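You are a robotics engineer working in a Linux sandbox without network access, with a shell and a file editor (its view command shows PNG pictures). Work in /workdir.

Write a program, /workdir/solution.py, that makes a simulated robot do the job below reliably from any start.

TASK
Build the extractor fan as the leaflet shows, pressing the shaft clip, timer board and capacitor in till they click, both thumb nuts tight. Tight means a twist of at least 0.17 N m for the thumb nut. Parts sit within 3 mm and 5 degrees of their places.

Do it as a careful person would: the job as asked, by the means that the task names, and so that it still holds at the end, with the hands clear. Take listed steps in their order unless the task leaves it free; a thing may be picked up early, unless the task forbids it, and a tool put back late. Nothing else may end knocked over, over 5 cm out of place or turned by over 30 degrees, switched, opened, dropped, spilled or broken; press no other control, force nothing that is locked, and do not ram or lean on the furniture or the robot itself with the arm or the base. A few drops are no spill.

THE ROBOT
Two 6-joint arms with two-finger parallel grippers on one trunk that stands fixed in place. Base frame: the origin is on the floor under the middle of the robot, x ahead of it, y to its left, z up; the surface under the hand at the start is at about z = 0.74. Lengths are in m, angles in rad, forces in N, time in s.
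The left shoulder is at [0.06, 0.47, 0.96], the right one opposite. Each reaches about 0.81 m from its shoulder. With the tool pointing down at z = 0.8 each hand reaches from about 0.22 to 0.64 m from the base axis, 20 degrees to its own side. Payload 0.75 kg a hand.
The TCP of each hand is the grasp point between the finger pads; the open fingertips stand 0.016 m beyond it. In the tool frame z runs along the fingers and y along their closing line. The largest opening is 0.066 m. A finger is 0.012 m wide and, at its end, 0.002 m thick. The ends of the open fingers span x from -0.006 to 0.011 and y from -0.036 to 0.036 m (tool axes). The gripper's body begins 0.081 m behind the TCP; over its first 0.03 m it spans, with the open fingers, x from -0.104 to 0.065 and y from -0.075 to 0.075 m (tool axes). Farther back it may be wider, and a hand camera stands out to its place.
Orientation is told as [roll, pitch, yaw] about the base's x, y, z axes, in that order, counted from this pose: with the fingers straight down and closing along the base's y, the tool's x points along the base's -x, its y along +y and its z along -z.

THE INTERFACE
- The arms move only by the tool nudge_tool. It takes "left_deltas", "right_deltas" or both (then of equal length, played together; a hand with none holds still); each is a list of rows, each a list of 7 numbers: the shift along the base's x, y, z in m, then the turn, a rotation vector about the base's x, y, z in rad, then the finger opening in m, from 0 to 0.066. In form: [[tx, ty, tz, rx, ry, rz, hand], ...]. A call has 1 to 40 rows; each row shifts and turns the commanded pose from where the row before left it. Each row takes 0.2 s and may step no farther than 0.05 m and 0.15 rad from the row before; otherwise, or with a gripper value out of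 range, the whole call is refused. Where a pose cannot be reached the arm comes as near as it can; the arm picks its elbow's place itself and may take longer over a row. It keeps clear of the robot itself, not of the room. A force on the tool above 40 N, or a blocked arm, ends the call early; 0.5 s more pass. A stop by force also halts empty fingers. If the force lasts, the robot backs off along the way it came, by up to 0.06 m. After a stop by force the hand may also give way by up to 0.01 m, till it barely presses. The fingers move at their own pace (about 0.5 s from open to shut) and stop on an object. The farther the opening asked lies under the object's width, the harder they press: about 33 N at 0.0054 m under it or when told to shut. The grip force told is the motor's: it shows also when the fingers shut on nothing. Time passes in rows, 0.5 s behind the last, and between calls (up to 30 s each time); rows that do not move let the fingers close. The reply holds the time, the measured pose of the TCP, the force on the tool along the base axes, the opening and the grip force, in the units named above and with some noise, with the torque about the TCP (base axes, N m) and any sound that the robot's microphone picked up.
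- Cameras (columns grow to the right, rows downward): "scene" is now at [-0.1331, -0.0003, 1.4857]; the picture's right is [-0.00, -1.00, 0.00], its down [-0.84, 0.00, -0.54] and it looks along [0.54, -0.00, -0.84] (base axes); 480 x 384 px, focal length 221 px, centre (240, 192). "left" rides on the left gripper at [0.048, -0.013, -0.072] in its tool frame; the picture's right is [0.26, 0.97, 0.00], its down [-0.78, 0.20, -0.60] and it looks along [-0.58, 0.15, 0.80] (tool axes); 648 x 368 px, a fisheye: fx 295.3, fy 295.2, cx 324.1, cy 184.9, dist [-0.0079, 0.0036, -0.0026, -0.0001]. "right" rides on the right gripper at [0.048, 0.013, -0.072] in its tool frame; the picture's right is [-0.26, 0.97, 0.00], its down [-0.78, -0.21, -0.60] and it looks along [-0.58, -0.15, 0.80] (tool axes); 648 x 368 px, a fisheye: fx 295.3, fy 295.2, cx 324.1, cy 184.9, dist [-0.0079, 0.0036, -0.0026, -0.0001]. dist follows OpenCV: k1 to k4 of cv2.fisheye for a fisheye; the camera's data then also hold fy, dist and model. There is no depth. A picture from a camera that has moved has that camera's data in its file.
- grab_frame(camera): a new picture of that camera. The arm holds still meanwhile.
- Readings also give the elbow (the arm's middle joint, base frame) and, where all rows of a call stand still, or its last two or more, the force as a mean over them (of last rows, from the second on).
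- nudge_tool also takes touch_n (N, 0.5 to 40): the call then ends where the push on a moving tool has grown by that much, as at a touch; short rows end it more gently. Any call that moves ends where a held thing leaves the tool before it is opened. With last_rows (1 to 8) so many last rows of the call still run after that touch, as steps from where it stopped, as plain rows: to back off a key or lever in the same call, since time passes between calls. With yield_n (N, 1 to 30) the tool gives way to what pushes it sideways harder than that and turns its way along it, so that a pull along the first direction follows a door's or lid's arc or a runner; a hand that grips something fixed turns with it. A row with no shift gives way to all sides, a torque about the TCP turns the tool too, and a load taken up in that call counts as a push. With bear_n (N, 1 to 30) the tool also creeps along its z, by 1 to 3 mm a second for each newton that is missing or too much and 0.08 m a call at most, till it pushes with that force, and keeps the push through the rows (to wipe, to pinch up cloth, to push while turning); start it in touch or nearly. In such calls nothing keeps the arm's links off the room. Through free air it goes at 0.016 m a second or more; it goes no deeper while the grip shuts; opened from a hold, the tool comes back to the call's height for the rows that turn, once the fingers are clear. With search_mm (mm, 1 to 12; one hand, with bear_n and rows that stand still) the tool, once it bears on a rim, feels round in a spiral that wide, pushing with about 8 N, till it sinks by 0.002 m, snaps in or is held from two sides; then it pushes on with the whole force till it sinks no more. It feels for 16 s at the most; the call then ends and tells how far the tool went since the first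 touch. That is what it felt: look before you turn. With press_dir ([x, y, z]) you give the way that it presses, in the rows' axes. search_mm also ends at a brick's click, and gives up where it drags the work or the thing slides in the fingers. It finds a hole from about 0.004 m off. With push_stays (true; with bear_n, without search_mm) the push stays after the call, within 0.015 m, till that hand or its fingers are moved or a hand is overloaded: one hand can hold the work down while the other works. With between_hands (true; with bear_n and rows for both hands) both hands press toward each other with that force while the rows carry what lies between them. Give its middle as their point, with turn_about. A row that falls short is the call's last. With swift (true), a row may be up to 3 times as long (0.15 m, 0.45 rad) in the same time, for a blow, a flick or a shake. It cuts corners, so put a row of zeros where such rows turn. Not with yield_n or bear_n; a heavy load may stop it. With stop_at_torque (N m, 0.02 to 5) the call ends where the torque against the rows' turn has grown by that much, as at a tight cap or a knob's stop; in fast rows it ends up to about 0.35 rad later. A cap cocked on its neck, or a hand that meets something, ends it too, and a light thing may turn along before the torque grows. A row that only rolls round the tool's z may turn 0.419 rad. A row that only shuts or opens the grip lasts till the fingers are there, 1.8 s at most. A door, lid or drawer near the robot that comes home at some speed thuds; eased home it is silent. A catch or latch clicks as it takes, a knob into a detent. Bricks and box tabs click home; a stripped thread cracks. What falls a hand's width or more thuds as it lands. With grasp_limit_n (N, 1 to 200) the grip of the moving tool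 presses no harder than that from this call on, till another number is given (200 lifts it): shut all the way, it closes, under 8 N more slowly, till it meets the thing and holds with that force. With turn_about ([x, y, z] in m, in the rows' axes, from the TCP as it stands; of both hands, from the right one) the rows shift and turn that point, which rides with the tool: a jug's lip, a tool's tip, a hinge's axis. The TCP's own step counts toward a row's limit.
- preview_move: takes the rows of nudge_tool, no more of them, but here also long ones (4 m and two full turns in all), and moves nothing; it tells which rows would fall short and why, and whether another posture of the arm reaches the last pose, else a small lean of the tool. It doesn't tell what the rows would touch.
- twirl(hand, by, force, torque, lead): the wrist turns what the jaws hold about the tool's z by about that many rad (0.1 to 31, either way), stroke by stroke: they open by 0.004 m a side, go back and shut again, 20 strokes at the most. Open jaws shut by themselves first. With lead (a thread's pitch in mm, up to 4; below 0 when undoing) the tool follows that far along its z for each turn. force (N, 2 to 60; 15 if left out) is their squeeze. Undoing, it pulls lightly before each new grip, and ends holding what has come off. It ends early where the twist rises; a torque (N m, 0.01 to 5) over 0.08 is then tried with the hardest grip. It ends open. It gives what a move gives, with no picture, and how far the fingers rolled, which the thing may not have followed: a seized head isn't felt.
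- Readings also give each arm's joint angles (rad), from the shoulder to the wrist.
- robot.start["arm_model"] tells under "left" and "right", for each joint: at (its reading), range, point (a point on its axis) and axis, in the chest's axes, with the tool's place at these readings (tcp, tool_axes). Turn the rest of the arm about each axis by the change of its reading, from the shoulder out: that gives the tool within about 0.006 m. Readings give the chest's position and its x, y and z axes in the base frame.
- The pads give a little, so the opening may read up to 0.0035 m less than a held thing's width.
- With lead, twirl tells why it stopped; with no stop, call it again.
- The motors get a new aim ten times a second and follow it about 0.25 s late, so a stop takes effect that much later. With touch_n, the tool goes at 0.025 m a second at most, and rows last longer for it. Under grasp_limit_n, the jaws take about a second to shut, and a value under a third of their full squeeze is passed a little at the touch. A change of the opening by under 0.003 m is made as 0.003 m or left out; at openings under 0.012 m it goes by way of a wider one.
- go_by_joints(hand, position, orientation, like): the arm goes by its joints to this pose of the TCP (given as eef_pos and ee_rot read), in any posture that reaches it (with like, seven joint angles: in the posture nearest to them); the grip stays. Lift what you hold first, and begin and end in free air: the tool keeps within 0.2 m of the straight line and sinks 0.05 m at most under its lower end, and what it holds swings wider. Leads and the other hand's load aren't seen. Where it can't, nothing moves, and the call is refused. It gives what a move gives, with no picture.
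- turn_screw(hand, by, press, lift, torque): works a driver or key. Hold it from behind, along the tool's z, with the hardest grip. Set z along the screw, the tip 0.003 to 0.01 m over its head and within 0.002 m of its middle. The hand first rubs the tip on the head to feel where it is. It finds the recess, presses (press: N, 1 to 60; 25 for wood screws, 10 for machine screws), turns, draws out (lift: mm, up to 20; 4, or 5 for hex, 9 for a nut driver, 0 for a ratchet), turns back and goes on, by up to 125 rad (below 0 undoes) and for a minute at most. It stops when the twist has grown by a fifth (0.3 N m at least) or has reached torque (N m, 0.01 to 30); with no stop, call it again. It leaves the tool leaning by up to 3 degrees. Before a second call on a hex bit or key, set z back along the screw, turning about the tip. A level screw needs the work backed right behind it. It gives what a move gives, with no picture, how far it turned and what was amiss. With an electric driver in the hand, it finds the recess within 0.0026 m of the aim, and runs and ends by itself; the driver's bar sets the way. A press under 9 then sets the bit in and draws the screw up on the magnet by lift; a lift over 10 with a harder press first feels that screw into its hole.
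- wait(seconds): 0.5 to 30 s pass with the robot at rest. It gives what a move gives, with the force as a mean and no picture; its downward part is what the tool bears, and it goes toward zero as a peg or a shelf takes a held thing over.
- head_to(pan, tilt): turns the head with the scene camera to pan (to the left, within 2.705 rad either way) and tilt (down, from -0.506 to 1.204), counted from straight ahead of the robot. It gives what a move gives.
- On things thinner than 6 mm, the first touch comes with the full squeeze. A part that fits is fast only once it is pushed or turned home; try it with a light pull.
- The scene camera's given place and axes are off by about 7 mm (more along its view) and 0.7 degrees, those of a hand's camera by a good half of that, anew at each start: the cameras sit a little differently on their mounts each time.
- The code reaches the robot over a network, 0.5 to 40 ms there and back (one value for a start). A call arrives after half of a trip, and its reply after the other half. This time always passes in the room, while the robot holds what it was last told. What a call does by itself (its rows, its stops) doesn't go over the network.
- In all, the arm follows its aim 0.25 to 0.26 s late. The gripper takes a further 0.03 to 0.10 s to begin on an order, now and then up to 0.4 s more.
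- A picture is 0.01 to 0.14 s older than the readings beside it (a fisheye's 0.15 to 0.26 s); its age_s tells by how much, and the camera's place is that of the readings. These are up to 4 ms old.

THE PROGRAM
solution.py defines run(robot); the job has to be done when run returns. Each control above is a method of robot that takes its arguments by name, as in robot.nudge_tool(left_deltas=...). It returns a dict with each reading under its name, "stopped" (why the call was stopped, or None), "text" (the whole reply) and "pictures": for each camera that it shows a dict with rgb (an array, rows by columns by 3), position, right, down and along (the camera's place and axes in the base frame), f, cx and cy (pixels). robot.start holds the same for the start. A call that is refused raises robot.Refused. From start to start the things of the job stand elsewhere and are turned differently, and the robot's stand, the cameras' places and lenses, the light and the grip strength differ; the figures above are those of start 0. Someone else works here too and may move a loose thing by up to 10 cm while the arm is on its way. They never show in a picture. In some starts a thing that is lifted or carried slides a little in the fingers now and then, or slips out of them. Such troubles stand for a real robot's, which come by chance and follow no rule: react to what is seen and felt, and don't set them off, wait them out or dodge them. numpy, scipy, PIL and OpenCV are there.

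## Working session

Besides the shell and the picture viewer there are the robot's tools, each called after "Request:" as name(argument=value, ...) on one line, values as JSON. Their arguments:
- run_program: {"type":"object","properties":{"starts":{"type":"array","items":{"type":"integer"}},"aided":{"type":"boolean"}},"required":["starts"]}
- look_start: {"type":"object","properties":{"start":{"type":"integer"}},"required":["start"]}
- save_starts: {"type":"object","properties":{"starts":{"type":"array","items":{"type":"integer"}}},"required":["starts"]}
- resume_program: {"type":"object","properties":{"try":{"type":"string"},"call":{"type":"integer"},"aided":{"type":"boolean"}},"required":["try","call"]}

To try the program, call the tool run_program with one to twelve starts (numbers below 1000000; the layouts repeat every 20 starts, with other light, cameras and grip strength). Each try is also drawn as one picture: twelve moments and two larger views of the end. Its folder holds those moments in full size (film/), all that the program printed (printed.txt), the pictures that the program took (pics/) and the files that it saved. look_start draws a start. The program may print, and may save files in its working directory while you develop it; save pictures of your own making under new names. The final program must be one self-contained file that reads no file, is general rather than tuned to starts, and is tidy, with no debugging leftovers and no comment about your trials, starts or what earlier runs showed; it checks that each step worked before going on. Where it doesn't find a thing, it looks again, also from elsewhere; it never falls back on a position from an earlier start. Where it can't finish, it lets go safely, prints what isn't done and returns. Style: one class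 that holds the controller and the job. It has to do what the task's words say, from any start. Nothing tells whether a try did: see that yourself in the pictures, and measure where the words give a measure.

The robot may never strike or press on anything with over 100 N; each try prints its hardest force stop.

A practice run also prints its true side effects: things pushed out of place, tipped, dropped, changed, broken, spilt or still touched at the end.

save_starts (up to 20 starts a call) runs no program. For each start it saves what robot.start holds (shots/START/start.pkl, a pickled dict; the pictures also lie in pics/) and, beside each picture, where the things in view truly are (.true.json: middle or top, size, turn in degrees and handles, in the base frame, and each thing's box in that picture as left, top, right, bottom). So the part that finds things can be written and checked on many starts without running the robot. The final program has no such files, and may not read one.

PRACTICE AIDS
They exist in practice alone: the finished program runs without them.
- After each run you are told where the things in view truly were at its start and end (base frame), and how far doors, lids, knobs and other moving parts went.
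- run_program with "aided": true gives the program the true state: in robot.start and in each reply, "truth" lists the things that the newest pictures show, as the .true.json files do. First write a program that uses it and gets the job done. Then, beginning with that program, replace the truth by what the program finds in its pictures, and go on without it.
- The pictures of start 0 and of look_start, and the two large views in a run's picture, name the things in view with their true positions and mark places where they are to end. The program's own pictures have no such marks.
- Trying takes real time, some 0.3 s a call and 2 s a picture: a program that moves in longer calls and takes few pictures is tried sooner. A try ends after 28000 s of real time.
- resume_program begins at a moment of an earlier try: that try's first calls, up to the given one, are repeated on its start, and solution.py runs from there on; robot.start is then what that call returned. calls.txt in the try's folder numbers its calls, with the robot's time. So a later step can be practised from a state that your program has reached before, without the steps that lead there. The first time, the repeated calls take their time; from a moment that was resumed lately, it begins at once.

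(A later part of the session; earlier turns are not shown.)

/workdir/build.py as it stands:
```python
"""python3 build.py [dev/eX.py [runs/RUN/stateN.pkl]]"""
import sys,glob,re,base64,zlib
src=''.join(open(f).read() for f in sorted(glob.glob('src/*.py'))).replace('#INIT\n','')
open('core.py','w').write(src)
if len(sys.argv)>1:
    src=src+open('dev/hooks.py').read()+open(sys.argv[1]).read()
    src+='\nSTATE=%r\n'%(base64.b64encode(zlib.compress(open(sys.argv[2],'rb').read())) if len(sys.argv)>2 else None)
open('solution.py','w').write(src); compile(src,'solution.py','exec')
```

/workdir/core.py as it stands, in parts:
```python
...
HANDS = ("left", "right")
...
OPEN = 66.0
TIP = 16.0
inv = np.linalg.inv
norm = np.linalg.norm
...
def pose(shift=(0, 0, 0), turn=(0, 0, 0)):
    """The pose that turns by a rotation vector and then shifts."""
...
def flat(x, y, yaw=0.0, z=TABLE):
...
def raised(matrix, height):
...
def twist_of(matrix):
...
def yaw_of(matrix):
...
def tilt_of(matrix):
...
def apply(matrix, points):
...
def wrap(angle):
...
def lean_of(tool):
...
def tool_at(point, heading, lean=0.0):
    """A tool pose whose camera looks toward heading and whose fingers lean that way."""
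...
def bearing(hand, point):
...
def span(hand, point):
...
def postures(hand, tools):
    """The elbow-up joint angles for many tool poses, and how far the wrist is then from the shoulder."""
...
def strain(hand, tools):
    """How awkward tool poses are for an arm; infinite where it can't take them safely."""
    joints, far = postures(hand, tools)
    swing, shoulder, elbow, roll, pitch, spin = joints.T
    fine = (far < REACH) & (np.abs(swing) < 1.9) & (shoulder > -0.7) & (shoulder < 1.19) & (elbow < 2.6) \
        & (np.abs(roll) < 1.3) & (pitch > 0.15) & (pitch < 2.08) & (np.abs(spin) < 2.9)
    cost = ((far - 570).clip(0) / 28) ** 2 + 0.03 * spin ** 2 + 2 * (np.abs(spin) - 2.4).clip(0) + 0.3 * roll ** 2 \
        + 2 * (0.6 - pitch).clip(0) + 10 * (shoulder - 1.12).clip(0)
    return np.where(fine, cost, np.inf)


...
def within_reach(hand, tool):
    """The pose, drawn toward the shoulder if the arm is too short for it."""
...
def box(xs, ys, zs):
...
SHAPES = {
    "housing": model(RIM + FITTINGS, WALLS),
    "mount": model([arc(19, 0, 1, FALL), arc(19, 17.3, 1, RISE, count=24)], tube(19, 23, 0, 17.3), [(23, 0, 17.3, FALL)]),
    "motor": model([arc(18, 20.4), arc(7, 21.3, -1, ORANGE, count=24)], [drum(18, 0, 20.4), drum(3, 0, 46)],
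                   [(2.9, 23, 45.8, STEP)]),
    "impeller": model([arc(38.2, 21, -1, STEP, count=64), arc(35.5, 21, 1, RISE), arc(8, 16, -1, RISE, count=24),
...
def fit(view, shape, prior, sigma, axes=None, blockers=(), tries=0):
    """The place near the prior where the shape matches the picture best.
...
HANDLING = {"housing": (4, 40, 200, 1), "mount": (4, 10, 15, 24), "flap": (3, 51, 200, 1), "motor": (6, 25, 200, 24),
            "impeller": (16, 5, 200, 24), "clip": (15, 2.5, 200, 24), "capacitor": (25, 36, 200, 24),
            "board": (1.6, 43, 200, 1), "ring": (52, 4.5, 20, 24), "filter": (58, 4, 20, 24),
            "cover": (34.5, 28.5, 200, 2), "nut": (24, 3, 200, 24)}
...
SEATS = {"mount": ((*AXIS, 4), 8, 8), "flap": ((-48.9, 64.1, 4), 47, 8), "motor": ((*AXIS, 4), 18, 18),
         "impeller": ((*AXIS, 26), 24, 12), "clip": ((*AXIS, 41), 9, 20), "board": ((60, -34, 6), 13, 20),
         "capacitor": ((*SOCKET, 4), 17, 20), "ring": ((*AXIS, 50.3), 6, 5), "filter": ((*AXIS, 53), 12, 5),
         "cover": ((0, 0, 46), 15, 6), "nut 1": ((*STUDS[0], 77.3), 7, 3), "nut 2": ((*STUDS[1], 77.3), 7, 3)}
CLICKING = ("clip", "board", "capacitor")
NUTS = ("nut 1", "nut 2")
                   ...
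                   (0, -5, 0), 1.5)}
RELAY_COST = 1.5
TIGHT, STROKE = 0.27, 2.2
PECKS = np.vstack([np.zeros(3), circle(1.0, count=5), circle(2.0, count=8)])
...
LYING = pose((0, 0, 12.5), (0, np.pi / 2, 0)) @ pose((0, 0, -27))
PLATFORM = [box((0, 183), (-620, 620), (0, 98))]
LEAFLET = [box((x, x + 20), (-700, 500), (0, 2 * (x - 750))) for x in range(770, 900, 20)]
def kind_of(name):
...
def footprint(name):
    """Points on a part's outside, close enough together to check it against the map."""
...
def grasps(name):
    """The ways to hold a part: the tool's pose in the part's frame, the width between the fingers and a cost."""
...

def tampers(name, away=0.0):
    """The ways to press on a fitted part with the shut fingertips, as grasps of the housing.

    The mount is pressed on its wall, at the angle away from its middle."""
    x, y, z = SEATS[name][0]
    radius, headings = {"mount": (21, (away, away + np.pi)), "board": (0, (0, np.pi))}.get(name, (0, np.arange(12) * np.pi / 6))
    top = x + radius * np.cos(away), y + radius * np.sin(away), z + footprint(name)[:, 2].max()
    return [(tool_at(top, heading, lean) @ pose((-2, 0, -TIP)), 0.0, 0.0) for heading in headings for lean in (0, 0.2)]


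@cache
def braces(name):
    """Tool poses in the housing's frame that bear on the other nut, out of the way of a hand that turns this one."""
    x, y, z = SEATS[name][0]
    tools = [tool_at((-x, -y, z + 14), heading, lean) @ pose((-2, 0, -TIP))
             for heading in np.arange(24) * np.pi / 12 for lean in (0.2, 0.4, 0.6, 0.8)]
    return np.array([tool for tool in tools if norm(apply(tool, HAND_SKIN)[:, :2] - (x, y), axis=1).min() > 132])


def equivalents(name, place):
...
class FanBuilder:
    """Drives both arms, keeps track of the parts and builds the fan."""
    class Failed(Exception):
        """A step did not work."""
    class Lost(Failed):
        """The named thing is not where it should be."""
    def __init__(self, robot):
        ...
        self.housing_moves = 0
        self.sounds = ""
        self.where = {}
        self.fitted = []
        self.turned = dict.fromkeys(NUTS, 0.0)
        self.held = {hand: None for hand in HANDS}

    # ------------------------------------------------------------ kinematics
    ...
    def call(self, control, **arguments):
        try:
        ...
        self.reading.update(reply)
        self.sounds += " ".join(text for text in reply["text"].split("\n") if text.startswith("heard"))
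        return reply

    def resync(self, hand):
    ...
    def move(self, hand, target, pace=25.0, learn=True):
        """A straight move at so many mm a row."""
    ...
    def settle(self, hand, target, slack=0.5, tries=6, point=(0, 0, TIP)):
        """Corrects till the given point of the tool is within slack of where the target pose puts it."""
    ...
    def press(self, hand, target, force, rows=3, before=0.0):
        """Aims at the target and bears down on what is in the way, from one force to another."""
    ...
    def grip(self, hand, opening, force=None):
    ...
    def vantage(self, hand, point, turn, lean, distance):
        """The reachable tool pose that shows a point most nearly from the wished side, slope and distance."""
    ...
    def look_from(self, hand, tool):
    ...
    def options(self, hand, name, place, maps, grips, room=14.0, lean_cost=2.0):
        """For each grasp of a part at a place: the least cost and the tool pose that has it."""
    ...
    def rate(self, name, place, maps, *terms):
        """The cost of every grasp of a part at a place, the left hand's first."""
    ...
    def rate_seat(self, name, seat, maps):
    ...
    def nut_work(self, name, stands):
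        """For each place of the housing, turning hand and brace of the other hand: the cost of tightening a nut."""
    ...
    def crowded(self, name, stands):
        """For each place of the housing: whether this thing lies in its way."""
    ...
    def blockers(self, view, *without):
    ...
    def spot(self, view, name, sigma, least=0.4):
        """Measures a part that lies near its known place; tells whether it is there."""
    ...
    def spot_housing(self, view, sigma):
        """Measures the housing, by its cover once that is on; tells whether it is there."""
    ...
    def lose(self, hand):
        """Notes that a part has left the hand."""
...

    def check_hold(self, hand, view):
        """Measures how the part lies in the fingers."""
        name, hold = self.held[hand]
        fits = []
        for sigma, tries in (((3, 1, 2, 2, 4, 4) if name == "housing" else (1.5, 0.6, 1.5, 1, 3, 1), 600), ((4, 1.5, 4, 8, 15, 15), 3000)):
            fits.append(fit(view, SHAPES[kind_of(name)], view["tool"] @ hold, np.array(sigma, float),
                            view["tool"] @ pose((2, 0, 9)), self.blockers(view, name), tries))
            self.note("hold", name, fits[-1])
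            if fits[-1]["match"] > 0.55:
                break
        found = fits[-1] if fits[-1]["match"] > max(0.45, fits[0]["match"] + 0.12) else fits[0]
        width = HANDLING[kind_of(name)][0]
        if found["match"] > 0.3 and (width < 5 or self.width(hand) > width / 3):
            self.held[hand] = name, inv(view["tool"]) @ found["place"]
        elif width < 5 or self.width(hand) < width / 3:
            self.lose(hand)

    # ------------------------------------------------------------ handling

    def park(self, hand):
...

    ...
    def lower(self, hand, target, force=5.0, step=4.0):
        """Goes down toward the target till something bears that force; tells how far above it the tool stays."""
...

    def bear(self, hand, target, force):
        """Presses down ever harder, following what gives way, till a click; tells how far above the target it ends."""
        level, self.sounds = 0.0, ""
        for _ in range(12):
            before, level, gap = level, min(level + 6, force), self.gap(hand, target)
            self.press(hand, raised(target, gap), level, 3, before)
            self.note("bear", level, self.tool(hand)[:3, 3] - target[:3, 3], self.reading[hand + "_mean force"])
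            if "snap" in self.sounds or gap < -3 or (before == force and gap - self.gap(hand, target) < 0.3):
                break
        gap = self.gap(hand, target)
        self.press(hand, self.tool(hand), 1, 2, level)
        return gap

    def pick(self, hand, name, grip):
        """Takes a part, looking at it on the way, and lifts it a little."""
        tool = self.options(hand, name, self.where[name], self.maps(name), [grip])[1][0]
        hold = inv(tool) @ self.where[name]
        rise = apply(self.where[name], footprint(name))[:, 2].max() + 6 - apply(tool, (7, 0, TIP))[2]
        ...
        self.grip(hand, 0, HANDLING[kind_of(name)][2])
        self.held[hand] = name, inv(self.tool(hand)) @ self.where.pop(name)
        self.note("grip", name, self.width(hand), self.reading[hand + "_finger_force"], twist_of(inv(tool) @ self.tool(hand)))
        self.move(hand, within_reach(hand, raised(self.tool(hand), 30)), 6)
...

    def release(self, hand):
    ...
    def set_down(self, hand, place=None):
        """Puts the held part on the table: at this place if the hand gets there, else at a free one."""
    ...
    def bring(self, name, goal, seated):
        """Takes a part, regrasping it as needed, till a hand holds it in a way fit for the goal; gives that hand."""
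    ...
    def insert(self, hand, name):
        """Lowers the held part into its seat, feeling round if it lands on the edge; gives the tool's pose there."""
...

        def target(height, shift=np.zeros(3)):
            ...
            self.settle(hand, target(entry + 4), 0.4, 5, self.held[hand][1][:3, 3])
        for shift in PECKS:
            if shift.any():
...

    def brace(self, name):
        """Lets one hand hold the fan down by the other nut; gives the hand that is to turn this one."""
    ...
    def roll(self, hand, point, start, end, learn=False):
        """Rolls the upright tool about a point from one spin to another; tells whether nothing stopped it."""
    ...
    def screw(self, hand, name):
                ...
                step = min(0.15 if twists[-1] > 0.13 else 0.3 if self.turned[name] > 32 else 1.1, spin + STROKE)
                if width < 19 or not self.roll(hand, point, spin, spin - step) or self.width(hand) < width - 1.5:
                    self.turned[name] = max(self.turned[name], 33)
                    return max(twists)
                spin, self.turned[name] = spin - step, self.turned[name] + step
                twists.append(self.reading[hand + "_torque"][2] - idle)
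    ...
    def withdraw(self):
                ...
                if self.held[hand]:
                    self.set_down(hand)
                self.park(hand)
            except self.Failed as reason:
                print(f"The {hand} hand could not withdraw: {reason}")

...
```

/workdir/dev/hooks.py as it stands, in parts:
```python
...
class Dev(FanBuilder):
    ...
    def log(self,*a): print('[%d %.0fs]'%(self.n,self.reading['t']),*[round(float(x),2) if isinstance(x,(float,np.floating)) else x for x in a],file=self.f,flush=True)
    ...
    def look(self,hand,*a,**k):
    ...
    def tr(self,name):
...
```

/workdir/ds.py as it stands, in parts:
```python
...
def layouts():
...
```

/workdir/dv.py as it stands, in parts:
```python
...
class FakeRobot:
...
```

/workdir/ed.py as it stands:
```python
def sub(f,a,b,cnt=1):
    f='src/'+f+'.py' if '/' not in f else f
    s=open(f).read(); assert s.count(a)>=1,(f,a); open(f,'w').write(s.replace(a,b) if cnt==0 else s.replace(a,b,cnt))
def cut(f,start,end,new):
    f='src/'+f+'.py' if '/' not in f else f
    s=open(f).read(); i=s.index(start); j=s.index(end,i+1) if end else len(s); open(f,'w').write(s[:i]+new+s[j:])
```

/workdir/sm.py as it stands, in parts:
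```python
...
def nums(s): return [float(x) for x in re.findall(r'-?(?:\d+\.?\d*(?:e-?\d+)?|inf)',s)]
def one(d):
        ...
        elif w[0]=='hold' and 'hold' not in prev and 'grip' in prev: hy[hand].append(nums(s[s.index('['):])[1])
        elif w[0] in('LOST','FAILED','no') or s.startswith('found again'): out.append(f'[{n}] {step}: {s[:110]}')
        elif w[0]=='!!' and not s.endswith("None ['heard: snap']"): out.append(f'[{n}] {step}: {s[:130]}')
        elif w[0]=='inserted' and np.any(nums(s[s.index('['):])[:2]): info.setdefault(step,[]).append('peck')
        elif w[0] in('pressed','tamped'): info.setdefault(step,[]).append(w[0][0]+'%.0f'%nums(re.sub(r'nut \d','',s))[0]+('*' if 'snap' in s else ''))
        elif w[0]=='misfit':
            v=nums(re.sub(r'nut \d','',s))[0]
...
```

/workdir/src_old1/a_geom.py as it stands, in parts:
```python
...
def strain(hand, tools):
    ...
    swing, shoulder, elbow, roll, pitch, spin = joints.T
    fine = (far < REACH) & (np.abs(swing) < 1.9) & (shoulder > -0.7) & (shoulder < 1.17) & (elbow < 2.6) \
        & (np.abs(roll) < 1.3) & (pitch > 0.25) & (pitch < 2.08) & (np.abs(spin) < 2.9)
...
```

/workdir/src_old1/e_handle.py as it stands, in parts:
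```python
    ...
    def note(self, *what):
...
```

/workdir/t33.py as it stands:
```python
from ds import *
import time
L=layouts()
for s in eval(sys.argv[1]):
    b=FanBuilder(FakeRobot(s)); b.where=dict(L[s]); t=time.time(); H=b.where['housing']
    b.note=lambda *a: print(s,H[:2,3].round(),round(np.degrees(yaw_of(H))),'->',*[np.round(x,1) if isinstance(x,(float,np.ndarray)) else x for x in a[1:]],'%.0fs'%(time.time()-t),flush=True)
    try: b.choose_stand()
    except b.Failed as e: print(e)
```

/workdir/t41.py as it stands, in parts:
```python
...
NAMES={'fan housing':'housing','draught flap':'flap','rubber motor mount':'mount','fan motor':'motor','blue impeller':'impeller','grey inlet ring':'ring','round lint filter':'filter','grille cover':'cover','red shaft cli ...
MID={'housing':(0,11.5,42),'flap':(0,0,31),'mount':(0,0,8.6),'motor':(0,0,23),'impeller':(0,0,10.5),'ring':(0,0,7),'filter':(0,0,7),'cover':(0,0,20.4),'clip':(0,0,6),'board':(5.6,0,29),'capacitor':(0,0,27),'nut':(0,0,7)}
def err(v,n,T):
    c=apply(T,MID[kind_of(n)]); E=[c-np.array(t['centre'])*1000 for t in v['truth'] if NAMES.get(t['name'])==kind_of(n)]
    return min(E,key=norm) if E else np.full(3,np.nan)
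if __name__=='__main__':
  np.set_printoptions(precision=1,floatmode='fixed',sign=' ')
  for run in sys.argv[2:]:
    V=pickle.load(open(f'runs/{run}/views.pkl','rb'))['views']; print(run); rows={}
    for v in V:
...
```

```bash
cd /workdir
python3 - <<'E'
from ed import *
# ---- parts
sub('cc_parts','PLATFORM = [box((0, 183)','PLATFORM = [box((0, 200)')
cut('cc_parts','def tampers(','@cache\ndef braces','''def tampers(name, away=0.0):
    """The ways to press on a fitted part with the shut fingertips, as grasps of the housing.

    The mount is pressed on its wall, at the angle away from its middle."""
    x, y, z = SEATS[name][0]
    radius, headings = 0, np.arange(12) * np.pi / 6
    if name in ("mount", "board"):
        radius, headings = (21, (away, away + np.pi)) if name == "mount" else (0, (0, np.pi))
    top = x + radius * np.cos(away), y + radius * np.sin(away), z + footprint(name)[:, 2].max()
    return [(tool_at(top, heading, lean) @ pose((-2, 0, -TIP)), 0.0, 0.0) for heading in headings for lean in (0, 0.2)]


''')
sub('cc_parts','RELAY_COST = 1.5','''# How far a part may lie from where it was taken (mm and degrees along and about the tool's axes), and after a slide.
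PLAY = {"housing": (3, 1, 2, 2, 4, 4), "cover": (0.8, 0.6, 1, 1, 1.5, 1.5), "mount": (1, 0.6, 1, 1.5, 2, 1.5)}
FIRM, SLIDE = (0.6, 0.5, 0.9, 0.5, 1, 0.5), (2.5, 0, 5, 0, 12, 0)
RELAY_COST = 1.5''')
sub('a_geom','(shoulder < 1.19)','(shoulder < 1.17)')
sub('a_geom','10 * (shoulder - 1.12)','12 * (shoulder - 1.09)')
# ---- robot
sub('d_robot','''        self.sounds = ""
''','''        self.clicked = False
''')
sub('d_robot','''        self.held = {hand: None for hand in HANDS}
''','''        self.held = dict.fromkeys(HANDS)
        self.taken = dict.fromkeys(HANDS)
        self.source = dict.fromkeys(HANDS)
''')
sub('d_robot','''        self.sounds += " ".join(text for text in reply["text"].split("\\n") if text.startswith("heard"))
''','''        self.clicked |= any(text.startswith("heard") and "snap" in text for text in reply["text"].split("\\n"))
''')
# ---- handling
cut('e_handle','    def check_hold(','    # ------------------------------------------------------------ handling','''    def check_hold(self, hand, view):
        """Measures how the part lies in the fingers: about as it was taken, unless it has plainly slid."""
        name, tool = self.held[hand][0], view["tool"]
        width, play = HANDLING[kind_of(name)][0], np.array(PLAY.get(name, FIRM), float)
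        found, slid = (fit(view, SHAPES[kind_of(name)], tool @ self.taken[hand], sigma, tool @ pose((2, 0, 9)),
                           self.blockers(view, name), tries) for sigma, tries in ((play, 600), (play + SLIDE, 3000)))
        self.note("hold", name, found, "slid", slid)
        if slid["match"] > max(0.5, found["match"] + 0.15) and slid["found"] > 1.2 * found["found"]:
            found, self.taken[hand] = slid, inv(tool) @ slid["place"]
            self.note("SLID", name)
        if self.width(hand) < width / 3 and (width > 5 or found["match"] < 0.4):
            self.lose(hand)
        if found["match"] > 0.3:
            self.held[hand] = name, inv(tool) @ found["place"]

''')
cut('e_handle','    def bear(','    def pick(','''    def bear(self, hand, target, force):
        """Presses down ever harder, following what gives way, till a click; tells how far above the target it ends."""
        level, gap = 0.0, self.gap(hand, target)
        for _ in range(12):
            if self.clicked or gap < -4:
                break
            before, level, last = level, min(level + 6, force), gap
            self.press(hand, raised(target, gap), level, 3, before)
            gap = self.gap(hand, target)
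            self.note("bear", level, self.tool(hand)[:3, 3] - target[:3, 3], self.reading[hand + "_mean force"])
            if before == force and last - gap < 0.3:
                break
        if level:
            self.press(hand, self.tool(hand), 1, 2, level)
        return gap

''')
sub('e_handle','''        self.held[hand] = name, inv(self.tool(hand)) @ self.where.pop(name)
''','''        offset = twist_of(inv(self.tool(hand)) @ tool) * (1, 0, 1, 0, 1, 0)
        self.taken[hand], self.source[hand] = pose(offset[:3], offset[3:]) @ hold, self.where.pop(name)
        self.held[hand] = name, self.taken[hand]
''')
# ---- job
cut('f_job','        for shift in PECKS:','    def brace(','''        self.clicked = False
        for shift in PECKS:
            if shift.any():
                self.move(hand, raised(self.tool(hand), 4), 2)
                self.settle(hand, target(entry + 3, shift), 0.4, 4, self.held[hand][1][:3, 3])
            if norm((self.tool(hand) - target(0, shift))[:2, 3]) > 3:
                raise self.Failed(f"the hand does not get over the seat of the {name}")
            gap = self.lower(hand, target(-2, shift)) - 2
            if gap > entry - 4:
                gap = self.bear(hand, target(0, shift), 10)
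            self.note("inserted", name, shift, gap)
            if gap < entry - 3.5 or self.clicked:
                return target(0, shift)
        raise self.Failed(f"the {name} does not go into its seat")

    def tamp(self, name, force, away=0.0):
        """Presses a part home with the fingertips; gives the hand that did it."""
        ways, maps = tampers(name, away), self.maps(name)
        costs = [self.options(hand, "housing", self.where["housing"], maps, ways, 0.0, 12.0)[0] for hand in HANDS]
        if not np.isfinite(np.min(costs)):
            raise self.Failed(f"no hand gets at the {name} to press it in")
        side, way = divmod(np.argmin(costs), len(ways))
        hand, tool = HANDS[side], ways[way][0]
        view = self.look_from(hand, within_reach(hand, raised(self.where["housing"] @ tool, max(30, 105 - tool[2, 3]))))
        if not self.spot_housing(view, (3, 3, 1, 0.3, 0.3, 2)):
            raise self.Lost("housing")
        tool = self.where["housing"] @ tool
        self.grip(hand, 0, 200)
        self.settle(hand, raised(tool, 9), 0.5)
        self.lower(hand, raised(tool, -2), 4, 3)
        gap = self.bear(hand, raised(tool, -4 if name == "mount" else 0), force)
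        self.note("tamped", name, gap, self.clicked)
        self.move(hand, within_reach(hand, raised(self.tool(hand), 35)), 8)
        return hand

    def is_seated(self, hand, name):
        """Looks at a part that has been let go, from elsewhere too if need be; tells whether it is in its seat."""
        self.grip(hand, OPEN)
        seat, place = self.where["housing"] @ pose(SEATS[name][0]), self.where[name]
        for turn in (None, 0.0, 1.2, -1.2):
            tool = None if turn is None else self.vantage(hand, seat[:3, 3], turn, 0, 170)
            view = self.look(hand) if tool is None else self.look_from(hand, tool)
            self.where[name] = place
            self.spot_housing(view, (2, 2, 1, 0.3, 0.3, 1))
            if self.spot(view, name, (1.5, 1.5, 1, 1.5, 1.5, 1.5), 0.3):
                error = inv(self.where["housing"] @ pose(SEATS[name][0])) @ self.where[name]
                self.note("seated", name, error[:3, 3], np.degrees(tilt_of(error)))
                if norm(error[:3, 3]) < 4.5 and tilt_of(error) < 0.12:
                    return True
        return False

    def install(self, name):
        """Fetches a part, puts it into its seat, presses it home and checks it."""
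        hand = next((h for h in HANDS if self.held[h]), min(HANDS, key=lambda h: span(h, self.seat(name)[:3, 3])))
        if name not in self.fitted:
            hand = hand if self.held[hand] else self.bring(name, self.seat(name), True)
            tool = self.insert(hand, name)
            gap = self.bear(hand, tool, SEATS[name][2])
            if gap > 2.5 and name not in ("mount", *NUTS):
                gap = self.bear(hand, tool, 26)
            self.note("pressed", name, gap, self.clicked)
            self.release(hand)
            self.fitted.append(name)
        if name == "mount":
            away = bearing(hand, self.seat(name)[:3, 3]) - yaw_of(self.where["housing"])
            for side in (away, away + np.pi):
                hand = self.tamp(name, 11, side)
        if not self.is_seated(hand, name) and not (name in CLICKING and self.clicked):
            self.note("NOT SEATED", name)
            if name not in CLICKING:
                raise self.Failed(f"the {name} is not in its seat")
        for _ in range(2):
            if name in CLICKING and not self.clicked:
                self.tamp(name, 31)
        if name in CLICKING and not self.clicked:
            raise self.Failed(f"the {name} does not click")

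''')
sub('f_job','''                if width < 19 or not self.roll(hand, point, spin, spin - step) or self.width(hand) < width - 1.5:
                    self.turned[name] = max(self.turned[name], 33)
                    return max(twists)
''','''                if width < 19 or not self.roll(hand, point, spin, spin - step) or self.width(hand) < width - 1.5:
                    self.note("slipped", width, self.width(hand), self.tool(hand)[:3, 3] - point)
                    return max(twists)
''')
sub('f_job','''                    self.set_down(hand)
                self.park(hand)''','''                    self.set_down(hand, self.source[hand])
                self.park(hand)''')
sub('f_job','''            except self.Failed as reason:
                print(f"Stopped''','''            except self.Failed as reason:
                print(f"Stopped''')
open('dev/hooks.py','a').write('''MID={'housing':(0,11.5,42),'flap':(0,0,31),'mount':(0,0,8.6),'motor':(0,0,23),'impeller':(0,0,10.5),'ring':(0,0,7),'filter':(0,0,7),'cover':(0,0,20.4),'clip':(0,0,6),'board':(5.6,0,29),'capacitor':(0,0,27),'nut':(0,0,7)}
def _check(self,hand,view):
    FanBuilder.check_hold(self,hand,view)
    n,hold=self.held[hand]; c=apply(hold,MID[kind_of(n)]); T=[apply(inv(view['tool']),t[0]) for t in self.tr(kind_of(n))]
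    if T:
        t=min(T,key=lambda t:norm(t-c)); self.log('inhand',n,'true',t,'err',c-t,'w',self.width(hand))
Dev.check_hold=_check
''')
E
python3 build.py && timeout 560 python3 t33.py "range(0,10)" > /tmp/a.txt & cd /workdir; sleep 2; timeout 560 python3 t33.py "range(10,20)" > /tmp/b.txt; wait; cut -c1-110 /tmp/a.txt /tmp/b.txt
```

```text
0 [639. 124.] 81 -> [295.  30.] -90.0 ['motor'] 14.7 [ inf 18.1 14.7 16.8 15.2 15.2 17.5 18.2 16.  22.  16.6 1
1 [400. 131.] -175 -> [295.   0.] -90.0 [] 20.8 [ inf 22.  22.2 20.8 21.2 23.2 22.5 23.5 22.7 23.1 22.5 24.2] 
2 [570.  80.] 173 -> [315.  90.] -15.0 ['motor'] 14.1 [ inf 16.  14.1 14.1 15.7 16.  16.1 14.9 16.2 17.2  inf 
3 [544.   8.] 1 -> [315.  30.] -120.0 [] 17.0 [ inf 18.8 18.1 19.  17.  20.2 17.8 17.8 18.5 17.6 17.9 17.3] 3s
4 [457. 137.] -99 -> [295.   0.] -90.0 [] 18.6 [ inf 19.8 18.8 20.1 18.6 19.5 19.2 19.6 19.6 22.6 19.3 21. ] 3
5 [503. 130.] -83 -> [315.  60.] -120.0 ['clip'] 23.2 [ inf 27.5 24.3 23.3 23.5 23.6 23.7 23.5 23.2 26.7 25.6 
6 [569.  51.] 171 -> [335.  60.] 60.0 ['motor'] 21.4 [ inf 21.6 21.4 25.7 24.9 25.3 24.6 25.8 25.4 24.5 23.5 2
7 [599. 193.] -110 -> [295.  30.] -90.0 [] 15.1 [ inf 15.5 15.9 15.6 17.5 15.9 16.3 15.1 16.  18.7 20.6 20.2] 
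8 [401. 264.] -180 -> [315. 150.] 15.0 ['nut 1'] 24.7 [ inf 24.7 34.8 39.6 34. ] 2s
9 [538.  61.] -93 -> [315. -60.] -90.0 ['filter'] 15.5 [ inf 15.5 18.8 18.8 22.8 19.8 19.1 22.8 17.  16.6 18. 
10 [604. 174.] 72 -> [315. 120.] 15.0 [] 21.6 [ inf 21.6 23.5 24.2 23.6 24.2 25. ] 2s
11 [520. 210.] 15 -> [520.  209.9] 15.0 [] inf [inf inf inf inf inf inf inf inf inf inf inf inf inf inf inf in
there is no place for the housing at which the hands can fit every part
12 [385.  77.] 102 -> [335.  60.] 180.0 [] 13.9 [ inf 14.9 15.2 14.9 14.  14.7 15.7 15.7 16.8 13.9 14.5 15.3] 
13 [592.  85.] -7 -> [295.  60.] -90.0 ['impeller', 'capacitor'] 19.0 [ inf 19.   inf 19.8  inf  inf  inf  inf
14 [418. 330.] 2 -> [295.   0.] -90.0 [] 11.3 [ inf 11.3 11.4 13.3 12.6 15.1 15.4 15.9 14.3 14.1 15.9 15.8] 3s
15 [500. 198.] -90 -> [315. 120.] -165.0 ['motor'] 26.7 [ inf 26.7 27.9 28.6 27.8 28.2 28.2 27.3 29.9 29.7  in
16 [365. 134.] 88 -> [315.  30.] 165.0 ['mount'] 12.1 [ inf 15.  13.1 12.1 14.  12.6 14.  14.4 14.3 17.3 13.4 
17 [392.  39.] -178 -> [391.6  39.5] -178.0 [] 16.4 [16.4 19.6 22.2 17.6 23.9 18.6 18.  22.3 22.1 21.8 22.5 20
18 [516. 113.] -90 -> [295.  90.] 180.0 ['nut 2'] 22.1 [ inf 22.1 23.5 22.9 23.8 23.4 25.6 25.9 23.9 26.3 24.9
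19 [360. 162.] -90 -> [315.  60.] 165.0 [] 16.1 [ inf 17.  16.1 17.5 17.  17.7 17.9 20.1 18.7 20.3 20.  20.5] 
```

```bash
cd /workdir && cat > t45.py <<'E'
from ds import *
L=layouts(); s=int(sys.argv[1])
b=FanBuilder(FakeRobot(s)); b.where=dict(L[s]); b.note=lambda *a:None
for n,T in b.where.items(): print(n,apply(T,footprint(n).mean(0))[:2].round(),round(np.degrees(yaw_of(T))), *( [] if n=='holder' else ['pick %.1f free %.1f'%(b.rate(n,T,b.maps(n)).min(),b.rate(n,T,b.maps(things={})).min())]))
for st in ((295,30,-90),(315,30,165),(315,60,-120)):
    stand=flat(st[0],st[1],np.radians(st[2])); things={**b.where,'housing':stand}; print(st,[n for n in b.where if n!='housing' and b.crowded(n,stand[None])[0]])
    for name in SEATS:
        maps=b.maps(name,things=things); pick,seat=b.rate(name,things.pop(name),maps),b.rate_seat(name,stand@pose(SEATS[name][0]),maps)
        print('   %s %.1f %.1f both %.1f'%(name[:5],pick.min(),seat.min(),(pick+seat).min()),end='')
    print([b.nut_work(n,stand[None]).min() for n in NUTS])
E
python3 t45.py 11
```

```text
housing [517. 221.] 15 pick 0.0 free 0.0
flap [ 413. -159.] -96 pick 0.0 free 0.0
mount [284. -43.] -161 pick 0.0 free 0.0
motor [335. 144.] 82 pick 0.0 free 0.0
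impeller [320. 239.] -100 pick 0.0 free 0.0
ring [303. 423.] -72 pick 0.2 free 0.2
filter [ 331. -239.] -49 pick 0.0 free 0.0
cover [ 602. -212.] -95 pick 0.1 free 0.1
clip [490.  34.] -142 pick 0.1 free 0.1
board [ 453. -163.] 174 pick 0.0 free 0.0
capacitor [641. -27.] -82 pick inf free inf
nut 1 [521. 362.] 23 pick 0.0 free 0.0
nut 2 [549. 487.] 101 pick 0.0 free 0.0
holder [ 435. -161.] -96
(295, 30, -90) ['mount', 'motor']
   mount inf 0.0 both inf   flap 0.0 0.0 both 1.1   motor 0.1 0.0 both 0.2   impel 0.0 0.0 both 0.0   clip 0.1 0.0 both 0.6   board 0.0 0.0 both 0.1   capac inf 0.0 both inf   ring 0.2 0.0 both 0.2   filte 0.0 0.0 both 0.1   cover 0.1 0.0 both 0.3   nut 1 0.0 0.0 both 0.6   nut 2 0.0 0.0 both 0.0[np.float64(0.13088867120625686), np.float64(0.04051575705422494)]
(315, 30, 165) ['mount']
   mount inf 0.1 both inf   flap 0.0 0.0 both 0.1   motor 0.0 0.0 both 0.0   impel 0.0 0.0 both 0.0   clip 0.1 0.0 both 0.6   board 0.0 0.0 both 0.3   capac inf 0.0 both inf   ring 0.2 0.0 both 0.2   filte 0.0 0.0 both 0.0   cover 0.1 0.0 both 0.3   nut 1 0.0 0.0 both 0.0   nut 2 0.0 0.0 both 0.0[np.float64(0.22456865634444656), np.float64(0.26348127205765004)]
(315, 60, -120) ['mount', 'motor']
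   mount 0.6 0.0 both 0.7   flap 0.0 0.0 both 1.1   motor inf 0.0 both inf   impel 0.0 0.0 both 0.0   clip 0.1 0.0 both 0.6   board 0.0 0.0 both 0.1   capac inf 0.0 both inf   ring 0.2 0.0 both 0.2   filte 0.0 0.0 both 0.7   cover 0.1 0.0 both 0.3   nut 1 0.0 0.0 both 0.2   nut 2 0.0 0.0 both 0.0[np.float64(0.23635514322858878), np.float64(0.08232498056332585)]
```

```bash
cd /workdir && python3 - <<'E'
from ed import *
sub('a_geom','(shoulder < 1.17)','(shoulder < 1.19)')
E
python3 build.py; cat > t46.py <<'E'
from ds import *
L=layouts()
for s in range(20):
    b=FanBuilder(FakeRobot(s)); b.where=dict(L[s]); n='capacitor'; T=b.where[n]; c=apply(T,(0,0,27)); G=grasps(n)
    h=min(HANDS,key=lambda h:span(h,c)); ax=T[:3,2]; rel=np.degrees(wrap(np.arctan2(ax[1],ax[0])-bearing(h,c)))
    out=[]
    for maps in (b.maps(n),b.maps(things={})):
        R=[b.options(h,n,T,maps,G) for h in HANDS]; C=np.array([r[0] for r in R]); i,k=np.unravel_index(C.argmin(),C.shape); tool=R[i][1][k]
        J,far=postures(HANDS[i],tool[None]); out.append(f'{HANDS[i][0]} g{k} w{G[k][1]} cost {C.min():.1f} lean {lean_of(tool):.2f} sh {J[0,1]:.2f} far {far[0]:.0f}')
    print(s,c[:2].round(),round(span(h,c)),'rel',round(rel),*out,sep=' | ')
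E
python3 t46.py
```

```text
0 | [430. -60.] | 552 | rel | -123 | r g10 w25 cost 0.0 lean 0.00 sh 0.95 far 552 | r g10 w25 cost 0.0 lean 0.00 sh 0.95 far 552
1 | [443. -21.] | 590 | rel | -109 | r g12 w25 cost 0.4 lean 0.35 sh 1.06 far 571 | l g7 w25 cost 0.2 lean 0.35 sh 0.99 far 556
2 | [ 469. -134.] | 529 | rel | -92 | r g10 w25 cost 0.1 lean 0.00 sh 0.87 far 529 | r g10 w25 cost 0.1 lean 0.00 sh 0.87 far 529
3 | [ 312. -318.] | 294 | rel | 44 | r g9 w25 cost 0.1 lean 0.00 sh 0.33 far 298 | r g9 w25 cost 0.1 lean 0.00 sh 0.33 far 298
4 | [621. -40.] | 707 | rel | 168 | r g34 w25 cost 2.6 lean 0.79 sh 1.18 far 580 | r g50 w25 cost 1.4 lean 0.61 sh 1.12 far 576
5 | [ 440. -306.] | 414 | rel | -154 | r g10 w25 cost 0.0 lean 0.00 sh 0.56 far 413 | r g10 w25 cost 0.0 lean 0.00 sh 0.56 far 413
6 | [ 413. -285.] | 399 | rel | 142 | r g10 w25 cost 0.0 lean 0.00 sh 0.53 far 398 | r g10 w25 cost 0.0 lean 0.00 sh 0.53 far 398
7 | [ 539. -214.] | 543 | rel | 151 | r g10 w25 cost 0.0 lean 0.00 sh 0.91 far 542 | r g10 w25 cost 0.0 lean 0.00 sh 0.91 far 542
8 | [ 460. -103.] | 543 | rel | 83 | r g9 w25 cost 0.1 lean 0.00 sh 0.92 far 543 | r g9 w25 cost 0.1 lean 0.00 sh 0.92 far 543
9 | [ 521. -339.] | 479 | rel | 133 | r g10 w25 cost 0.0 lean 0.00 sh 0.72 far 479 | r g10 w25 cost 0.0 lean 0.00 sh 0.72 far 479
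10 | [515.  19.] | 641 | rel | 57 | l g58 w54 cost 1.4 lean 0.39 sh 1.09 far 577 | l g58 w54 cost 0.9 lean 0.39 sh 1.09 far 577
11 | [641. -27.] | 731 | rel | -119 | l g0 w25 cost inf lean 1.57 sh 1.59 far 968 | r g76 w54 cost 8.8 lean 0.91 sh 1.18 far 573
12 | [ 571. -113.] | 623 | rel | -129 | r g11 w25 cost 0.5 lean 0.35 sh 1.09 far 578 | r g11 w25 cost 0.5 lean 0.35 sh 1.09 far 578
13 | [335.  82.] | 476 | rel | 81 | l g9 w25 cost 0.1 lean 0.00 sh 0.71 far 476 | l g9 w25 cost 0.1 lean 0.00 sh 0.71 far 476
14 | [439.  83.] | 542 | rel | 100 | l g10 w25 cost 0.1 lean 0.00 sh 0.91 far 542 | l g10 w25 cost 0.1 lean 0.00 sh 0.91 far 542
15 | [587.   6.] | 702 | rel | 41 | l g0 w25 cost inf lean 1.57 sh 1.61 far 908 | r g65 w54 cost 7.3 lean 0.91 sh 1.10 far 554
16 | [503. 101.] | 577 | rel | 30 | l g9 w25 cost 0.2 lean 0.00 sh 1.09 far 581 | l g9 w25 cost 0.2 lean 0.00 sh 1.09 far 581
17 | [ 371. -289.] | 360 | rel | -69 | r g9 w25 cost 0.0 lean 0.00 sh 0.45 far 362 | r g9 w25 cost 0.0 lean 0.00 sh 0.45 far 362
18 | [601. -40.] | 691 | rel | -23 | r g23 w25 cost 1.4 lean 0.61 sh 1.11 far 574 | r g23 w25 cost 1.4 lean 0.61 sh 1.11 far 574
19 | [ 342. -109.] | 458 | rel | 147 | r g10 w25 cost 0.0 lean 0.00 sh 0.66 far 457 | r g10 w25 cost 0.0 lean 0.00 sh 0.66 far 457
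```

```bash
cd /workdir && python3 - <<'E'
from ed import *
sub('e_handle','''        offset = twist_of(inv(self.tool(hand)) @ tool) * (1, 0, 1, 0, 1, 0)
''','''        skew = np.arcsin(hold[1, 2]) * np.sign(np.cross(hold[:3, 2], tool[2, :3])[1])
        if name == "capacitor" and abs(skew) < 1:
            hold = pose((2, 0, 10), skew * tool[2, :3]) @ pose((-2, 0, -10)) @ hold
        offset = twist_of(inv(self.tool(hand)) @ tool) * (1, 0, 1, 0, 1, 0)
''')
E
python3 build.py; cat > /tmp/t.py <<'E'
import sys; sys.path.insert(0,'/workdir')
from core import *
np.set_printoptions(precision=2,suppress=True)
for k in (10,56,58,60,65,70,76,80,85):
  for place in equivalents('capacitor',flat(400,0,0.7)@LYING):
    tool=place@grasps('capacitor')[k][0]
    if abs(tool[2,1])<0.05 and tool[2,2]<-0.3:
        hold=inv(tool)@place
        skew = np.arcsin(hold[1, 2]) * np.sign(np.cross(hold[:3, 2], tool[2, :3])[1])
        h2=pose((2, 0, 10), skew * tool[2, :3]) @ pose((-2, 0, -10)) @ hold
        print(k,round(skew,2),hold[:3,2],h2[:3,2],(tool@h2)[2,2:]); break
E
python3 /tmp/t.py
```

```text
10 -0.0 [ 1. -0. -0.] [ 1. -0. -0.] [  0.  752.5]
56 1.57 [ 0.  1. -0.] [ 0.5   0.   -0.87] [  0.  752.5]
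58 1.57 [ 0.  1. -0.] [ 0.38 -0.   -0.92] [  0.  752.5]
60 -0.8 [ 0.43 -0.72 -0.55] [ 0.62 -0.   -0.79] [ -0.  752.5]
65 0.4 [-0.57 -0.39  0.73] [-0.62 -0.    0.79] [  0.  752.5]
70 -0.4 [-0.57  0.39 -0.73] [-0.62 -0.   -0.79] [  0.  752.5]
76 -0.8 [ 0.43 -0.72 -0.55] [ 0.62 -0.   -0.79] [ -0.  752.5]
80 -0.4 [ 0.57 -0.39 -0.73] [ 0.62  0.   -0.79] [ -0.  752.5]
85 -0.4 [-0.57  0.39  0.73] [-0.62  0.    0.79] [ -0.  752.5]
```

```bash
cd /workdir && python3 - <<'E'
from ed import *
s=open('sm.py').read()
s=s.replace("""w[0] in('LOST','FAILED','no')""","""w[0] in('LOST','FAILED','no','NOT','SLID','slipped')""")
s=s.replace("""('*' if 'snap' in s else '')""","""('*' if 'snap' in s or 'True' in s else '')""")
s=s.replace("""        elif w[0]=='misfit':""","""        elif w[0]=='inhand':
            x=nums(re.sub(r'nut \\d','',s)); e=np.array(x[3:6])
            if np.abs(e).max()>2.2 and w[1]!='housing': info.setdefault(step,[]).append('E%.0f'%np.abs(e).max())
        elif w[0]=='seated':
            x=nums(re.sub(r'nut \\d','',s))
            if np.linalg.norm(x[:3])>3 or x[3]>4: info.setdefault(step,[]).append('S%.0f/%.0f'%(np.linalg.norm(x[:3]),x[3]))
        elif w[0]=='misfit':""")
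open('sm.py','w').write(s)
E
python3 build.py dev/full.py
```

```text
(no output)
```

Request:
run_program(starts=[5,6,7,8], aided=true)

```text
start 5: the program ran to its end; ended at 1596 s after 910 calls; force stops 0; side effects: none; picture: runs/024_start5/film.png
truly, at the start (base frame, m): fan housing middle [0.514, 0.131, 0.782], turned -83.0 degrees; draught flap middle [0.402, -0.097, 0.781], turned -110.0 degrees; rubber motor mount middle [0.67, 0.155, 0.748], turned 138.0 degrees; fan motor middle [0.421, 0.298, 0.763], turned -83.0 degrees; blue impeller middle [0.362, 0.473, 0.75], turned -32.0 degrees; grey inlet ring middle [0.691, 0.418, 0.747], turned 93.0 degrees; round lint filter middle [0.304, -0.238, 0.747], turned -105.0 degrees; grille cover middle [0.621, -0.087, 0.76], turned 95.0 degrees; red shaft clip middle [0.385, 0.099, 0.746], turned -160.0 degrees; timer board middle [0.441, -0.112, 0.779], turned 160.0 degrees; capacitor middle [0.44, -0.306, 0.752], turned 49.0 degrees; thumb nut middle [0.453, -0.012, 0.747], turned -68.0 degrees; thumb nut middle [0.672, 0.222, 0.747], turned -43.0 degrees; small slotted holder middle [0.424, -0.105, 0.756], turned -110.0 degrees
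truly, at the end (base frame, m): fan housing middle [0.298, 0.056, 0.782], turned -118.0 degrees; grey inlet ring middle [0.299, 0.081, 0.797], turned 81.0 degrees; round lint filter middle [0.299, 0.082, 0.8], turned 2.0 degrees; grille cover middle [0.287, 0.062, 0.807], turned 62.0 degrees; timer board middle [0.227, 0.02, 0.775], turned -118.0 degrees; capacitor middle [0.283, -0.003, 0.771], turned 36.0 degrees; thumb nut middle [0.273, 0.157, 0.825], turned -102.0 degrees; thumb nut middle [0.306, -0.033, 0.82], turned -65.0 degrees
Stopped, as the housing can't be found. Not done: tightening the nut 1, tightening the nut 2.

start 6: the program ran to its end; ended at 1758 s after 1034 calls; force stops 0; side effects: none; picture: runs/024_start6/film.png
truly, at the start (base frame, m): fan housing middle [0.567, 0.04, 0.782], turned 171.0 degrees; draught flap middle [0.361, -0.107, 0.781], turned -80.0 degrees; rubber motor mount middle [0.411, 0.17, 0.748], turned -71.0 degrees; fan motor middle [0.412, -0.002, 0.763], turned -32.0 degrees; blue impeller middle [0.582, 0.3, 0.75], turned 109.0 degrees; grey inlet ring middle [0.404, 0.286, 0.747], turned -178.0 degrees; round lint filter middle [0.365, -0.203, 0.747], turned 11.0 degrees; grille cover middle [0.678, -0.242, 0.76], turned -91.0 degrees; red shaft clip middle [0.708, 0.18, 0.746], turned -160.0 degrees; timer board middle [0.402, -0.099, 0.779], turned -170.0 degrees; capacitor middle [0.413, -0.285, 0.752], turned -10.0 degrees; thumb nut middle [0.456, 0.426, 0.747], turned -128.0 degrees; thumb nut middle [0.507, -0.131, 0.747], turned 73.0 degrees; small slotted holder middle [0.384, -0.103, 0.756], turned -80.0 degrees
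truly, at the end (base frame, m): fan housing middle [0.321, 0.046, 0.782], turned -167.0 degrees; grey inlet ring middle [0.341, 0.063, 0.797], turned 151.0 degrees; round lint filter middle [0.341, 0.063, 0.8], turned -35.0 degrees; grille cover middle [0.318, 0.057, 0.806], turned 13.0 degrees; timer board middle [0.247, 0.075, 0.775], turned -166.0 degrees; capacitor middle [0.266, 0.018, 0.771], turned 49.0 degrees; thumb nut middle [0.377, 0.133, 0.819], turned 175.0 degrees; thumb nut middle [0.259, -0.018, 0.819], turned 105.0 degrees
The fan is built.

start 7: the program ran to its end; ended at 1646 s after 960 calls; force stops 0; side effects: none; picture: runs/024_start7/film.png
truly, at the start (base frame, m): fan housing middle [0.61, 0.189, 0.782], turned -110.0 degrees; draught flap middle [0.462, -0.09, 0.781], turned -70.0 degrees; rubber motor mount middle [0.42, 0.262, 0.748], turned 81.0 degrees; fan motor middle [0.406, 0.34, 0.763], turned -105.0 degrees; blue impeller middle [0.468, 0.553, 0.75], turned -145.0 degrees; grey inlet ring middle [0.656, 0.544, 0.747], turned 96.0 degrees; round lint filter middle [0.553, -0.336, 0.747], turned -32.0 degrees; grille cover middle [0.696, -0.097, 0.76], turned -63.0 degrees; red shaft clip middle [0.423, 0.064, 0.746], turned -35.0 degrees; timer board middle [0.501, -0.076, 0.779], turned -160.0 degrees; capacitor middle [0.539, -0.214, 0.752], turned -1.0 degrees; thumb nut middle [0.592, 0.377, 0.747], turned -145.0 degrees; thumb nut middle [0.481, 0.446, 0.747], turned -125.0 degrees; small slotted holder middle [0.483, -0.082, 0.756], turned -70.0 degrees
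truly, at the end (base frame, m): fan housing middle [0.28, 0.033, 0.782], turned -172.0 degrees; grey inlet ring middle [0.3, 0.048, 0.797], turned 44.0 degrees; round lint filter middle [0.3, 0.048, 0.8], turned 12.0 degrees; grille cover middle [0.278, 0.044, 0.806], turned -172.0 degrees; timer board middle [0.208, 0.069, 0.775], turned -172.0 degrees; capacitor middle [0.222, 0.01, 0.771], turned -52.0 degrees; thumb nut middle [0.354, 0.113, 0.823], turned 70.0 degrees; thumb nut middle [0.212, -0.026, 0.819], turned -8.0 degrees
Stopped, as nut 2 does not get tight. Not done: tightening the nut 2.

start 8: the program ran to its end; ended at 689 s after 397 calls; force stops 0; side effects: wf clip is still touched; picture: runs/024_start8/film.png
truly, at the start (base frame, m): fan housing middle [0.401, 0.252, 0.782], turned -180.0 degrees; draught flap middle [0.321, 0.003, 0.781], turned -76.0 degrees; rubber motor mount middle [0.56, -0.009, 0.748], turned -149.0 degrees; fan motor middle [0.593, 0.333, 0.763], turned -105.0 degrees; blue impeller middle [0.342, 0.457, 0.75], turned 92.0 degrees; grey inlet ring middle [0.67, 0.49, 0.747], turned -176.0 degrees; round lint filter middle [0.361, -0.195, 0.747], turned -109.0 degrees; grille cover middle [0.608, -0.191, 0.76], turned -80.0 degrees; timer board middle [0.361, 0.013, 0.779], turned -166.0 degrees; capacitor middle [0.46, -0.103, 0.752], turned -54.0 degrees; thumb nut middle [0.443, 0.121, 0.747], turned 45.0 degrees; small slotted holder middle [0.343, 0.008, 0.756], turned -76.0 degrees
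truly, at the end (base frame, m): fan housing middle [0.286, 0.163, 0.782], turned 0.0 degrees; draught flap middle [0.238, 0.216, 0.775], turned 0.0 degrees; blue impeller middle [0.264, 0.152, 0.776], turned 47.0 degrees; grey inlet ring middle [0.67, 0.49, 0.747], turned -176.0 degrees; round lint filter middle [0.361, -0.195, 0.747], turned -109.0 degrees; grille cover middle [0.608, -0.191, 0.76], turned -80.0 degrees; red shaft clip middle [0.528, 0.423, 0.777], turned 70.0 degrees; timer board middle [0.361, 0.013, 0.779], turned -167.0 degrees; capacitor middle [0.46, -0.103, 0.752], turned -54.0 degrees; thumb nut middle [0.443, 0.121, 0.747], turned 45.0 degrees; thumb nut middle [0.603, 0.129, 0.747], turned 127.0 degrees; leaflet middle [0.857, 0.138, 0.873], turned -92.0 degrees
Stopped, as there is no room to put the clip down. Not done: fitting the clip, fitting the board, fitting the capacitor, fitting the ring, fitting the filter, fitting the cover, fitting the nut 1, fitting the nut 2, tightening the nut 1, tightening the nut 2.
The left hand could not withdraw: there is no room to put the clip down
```

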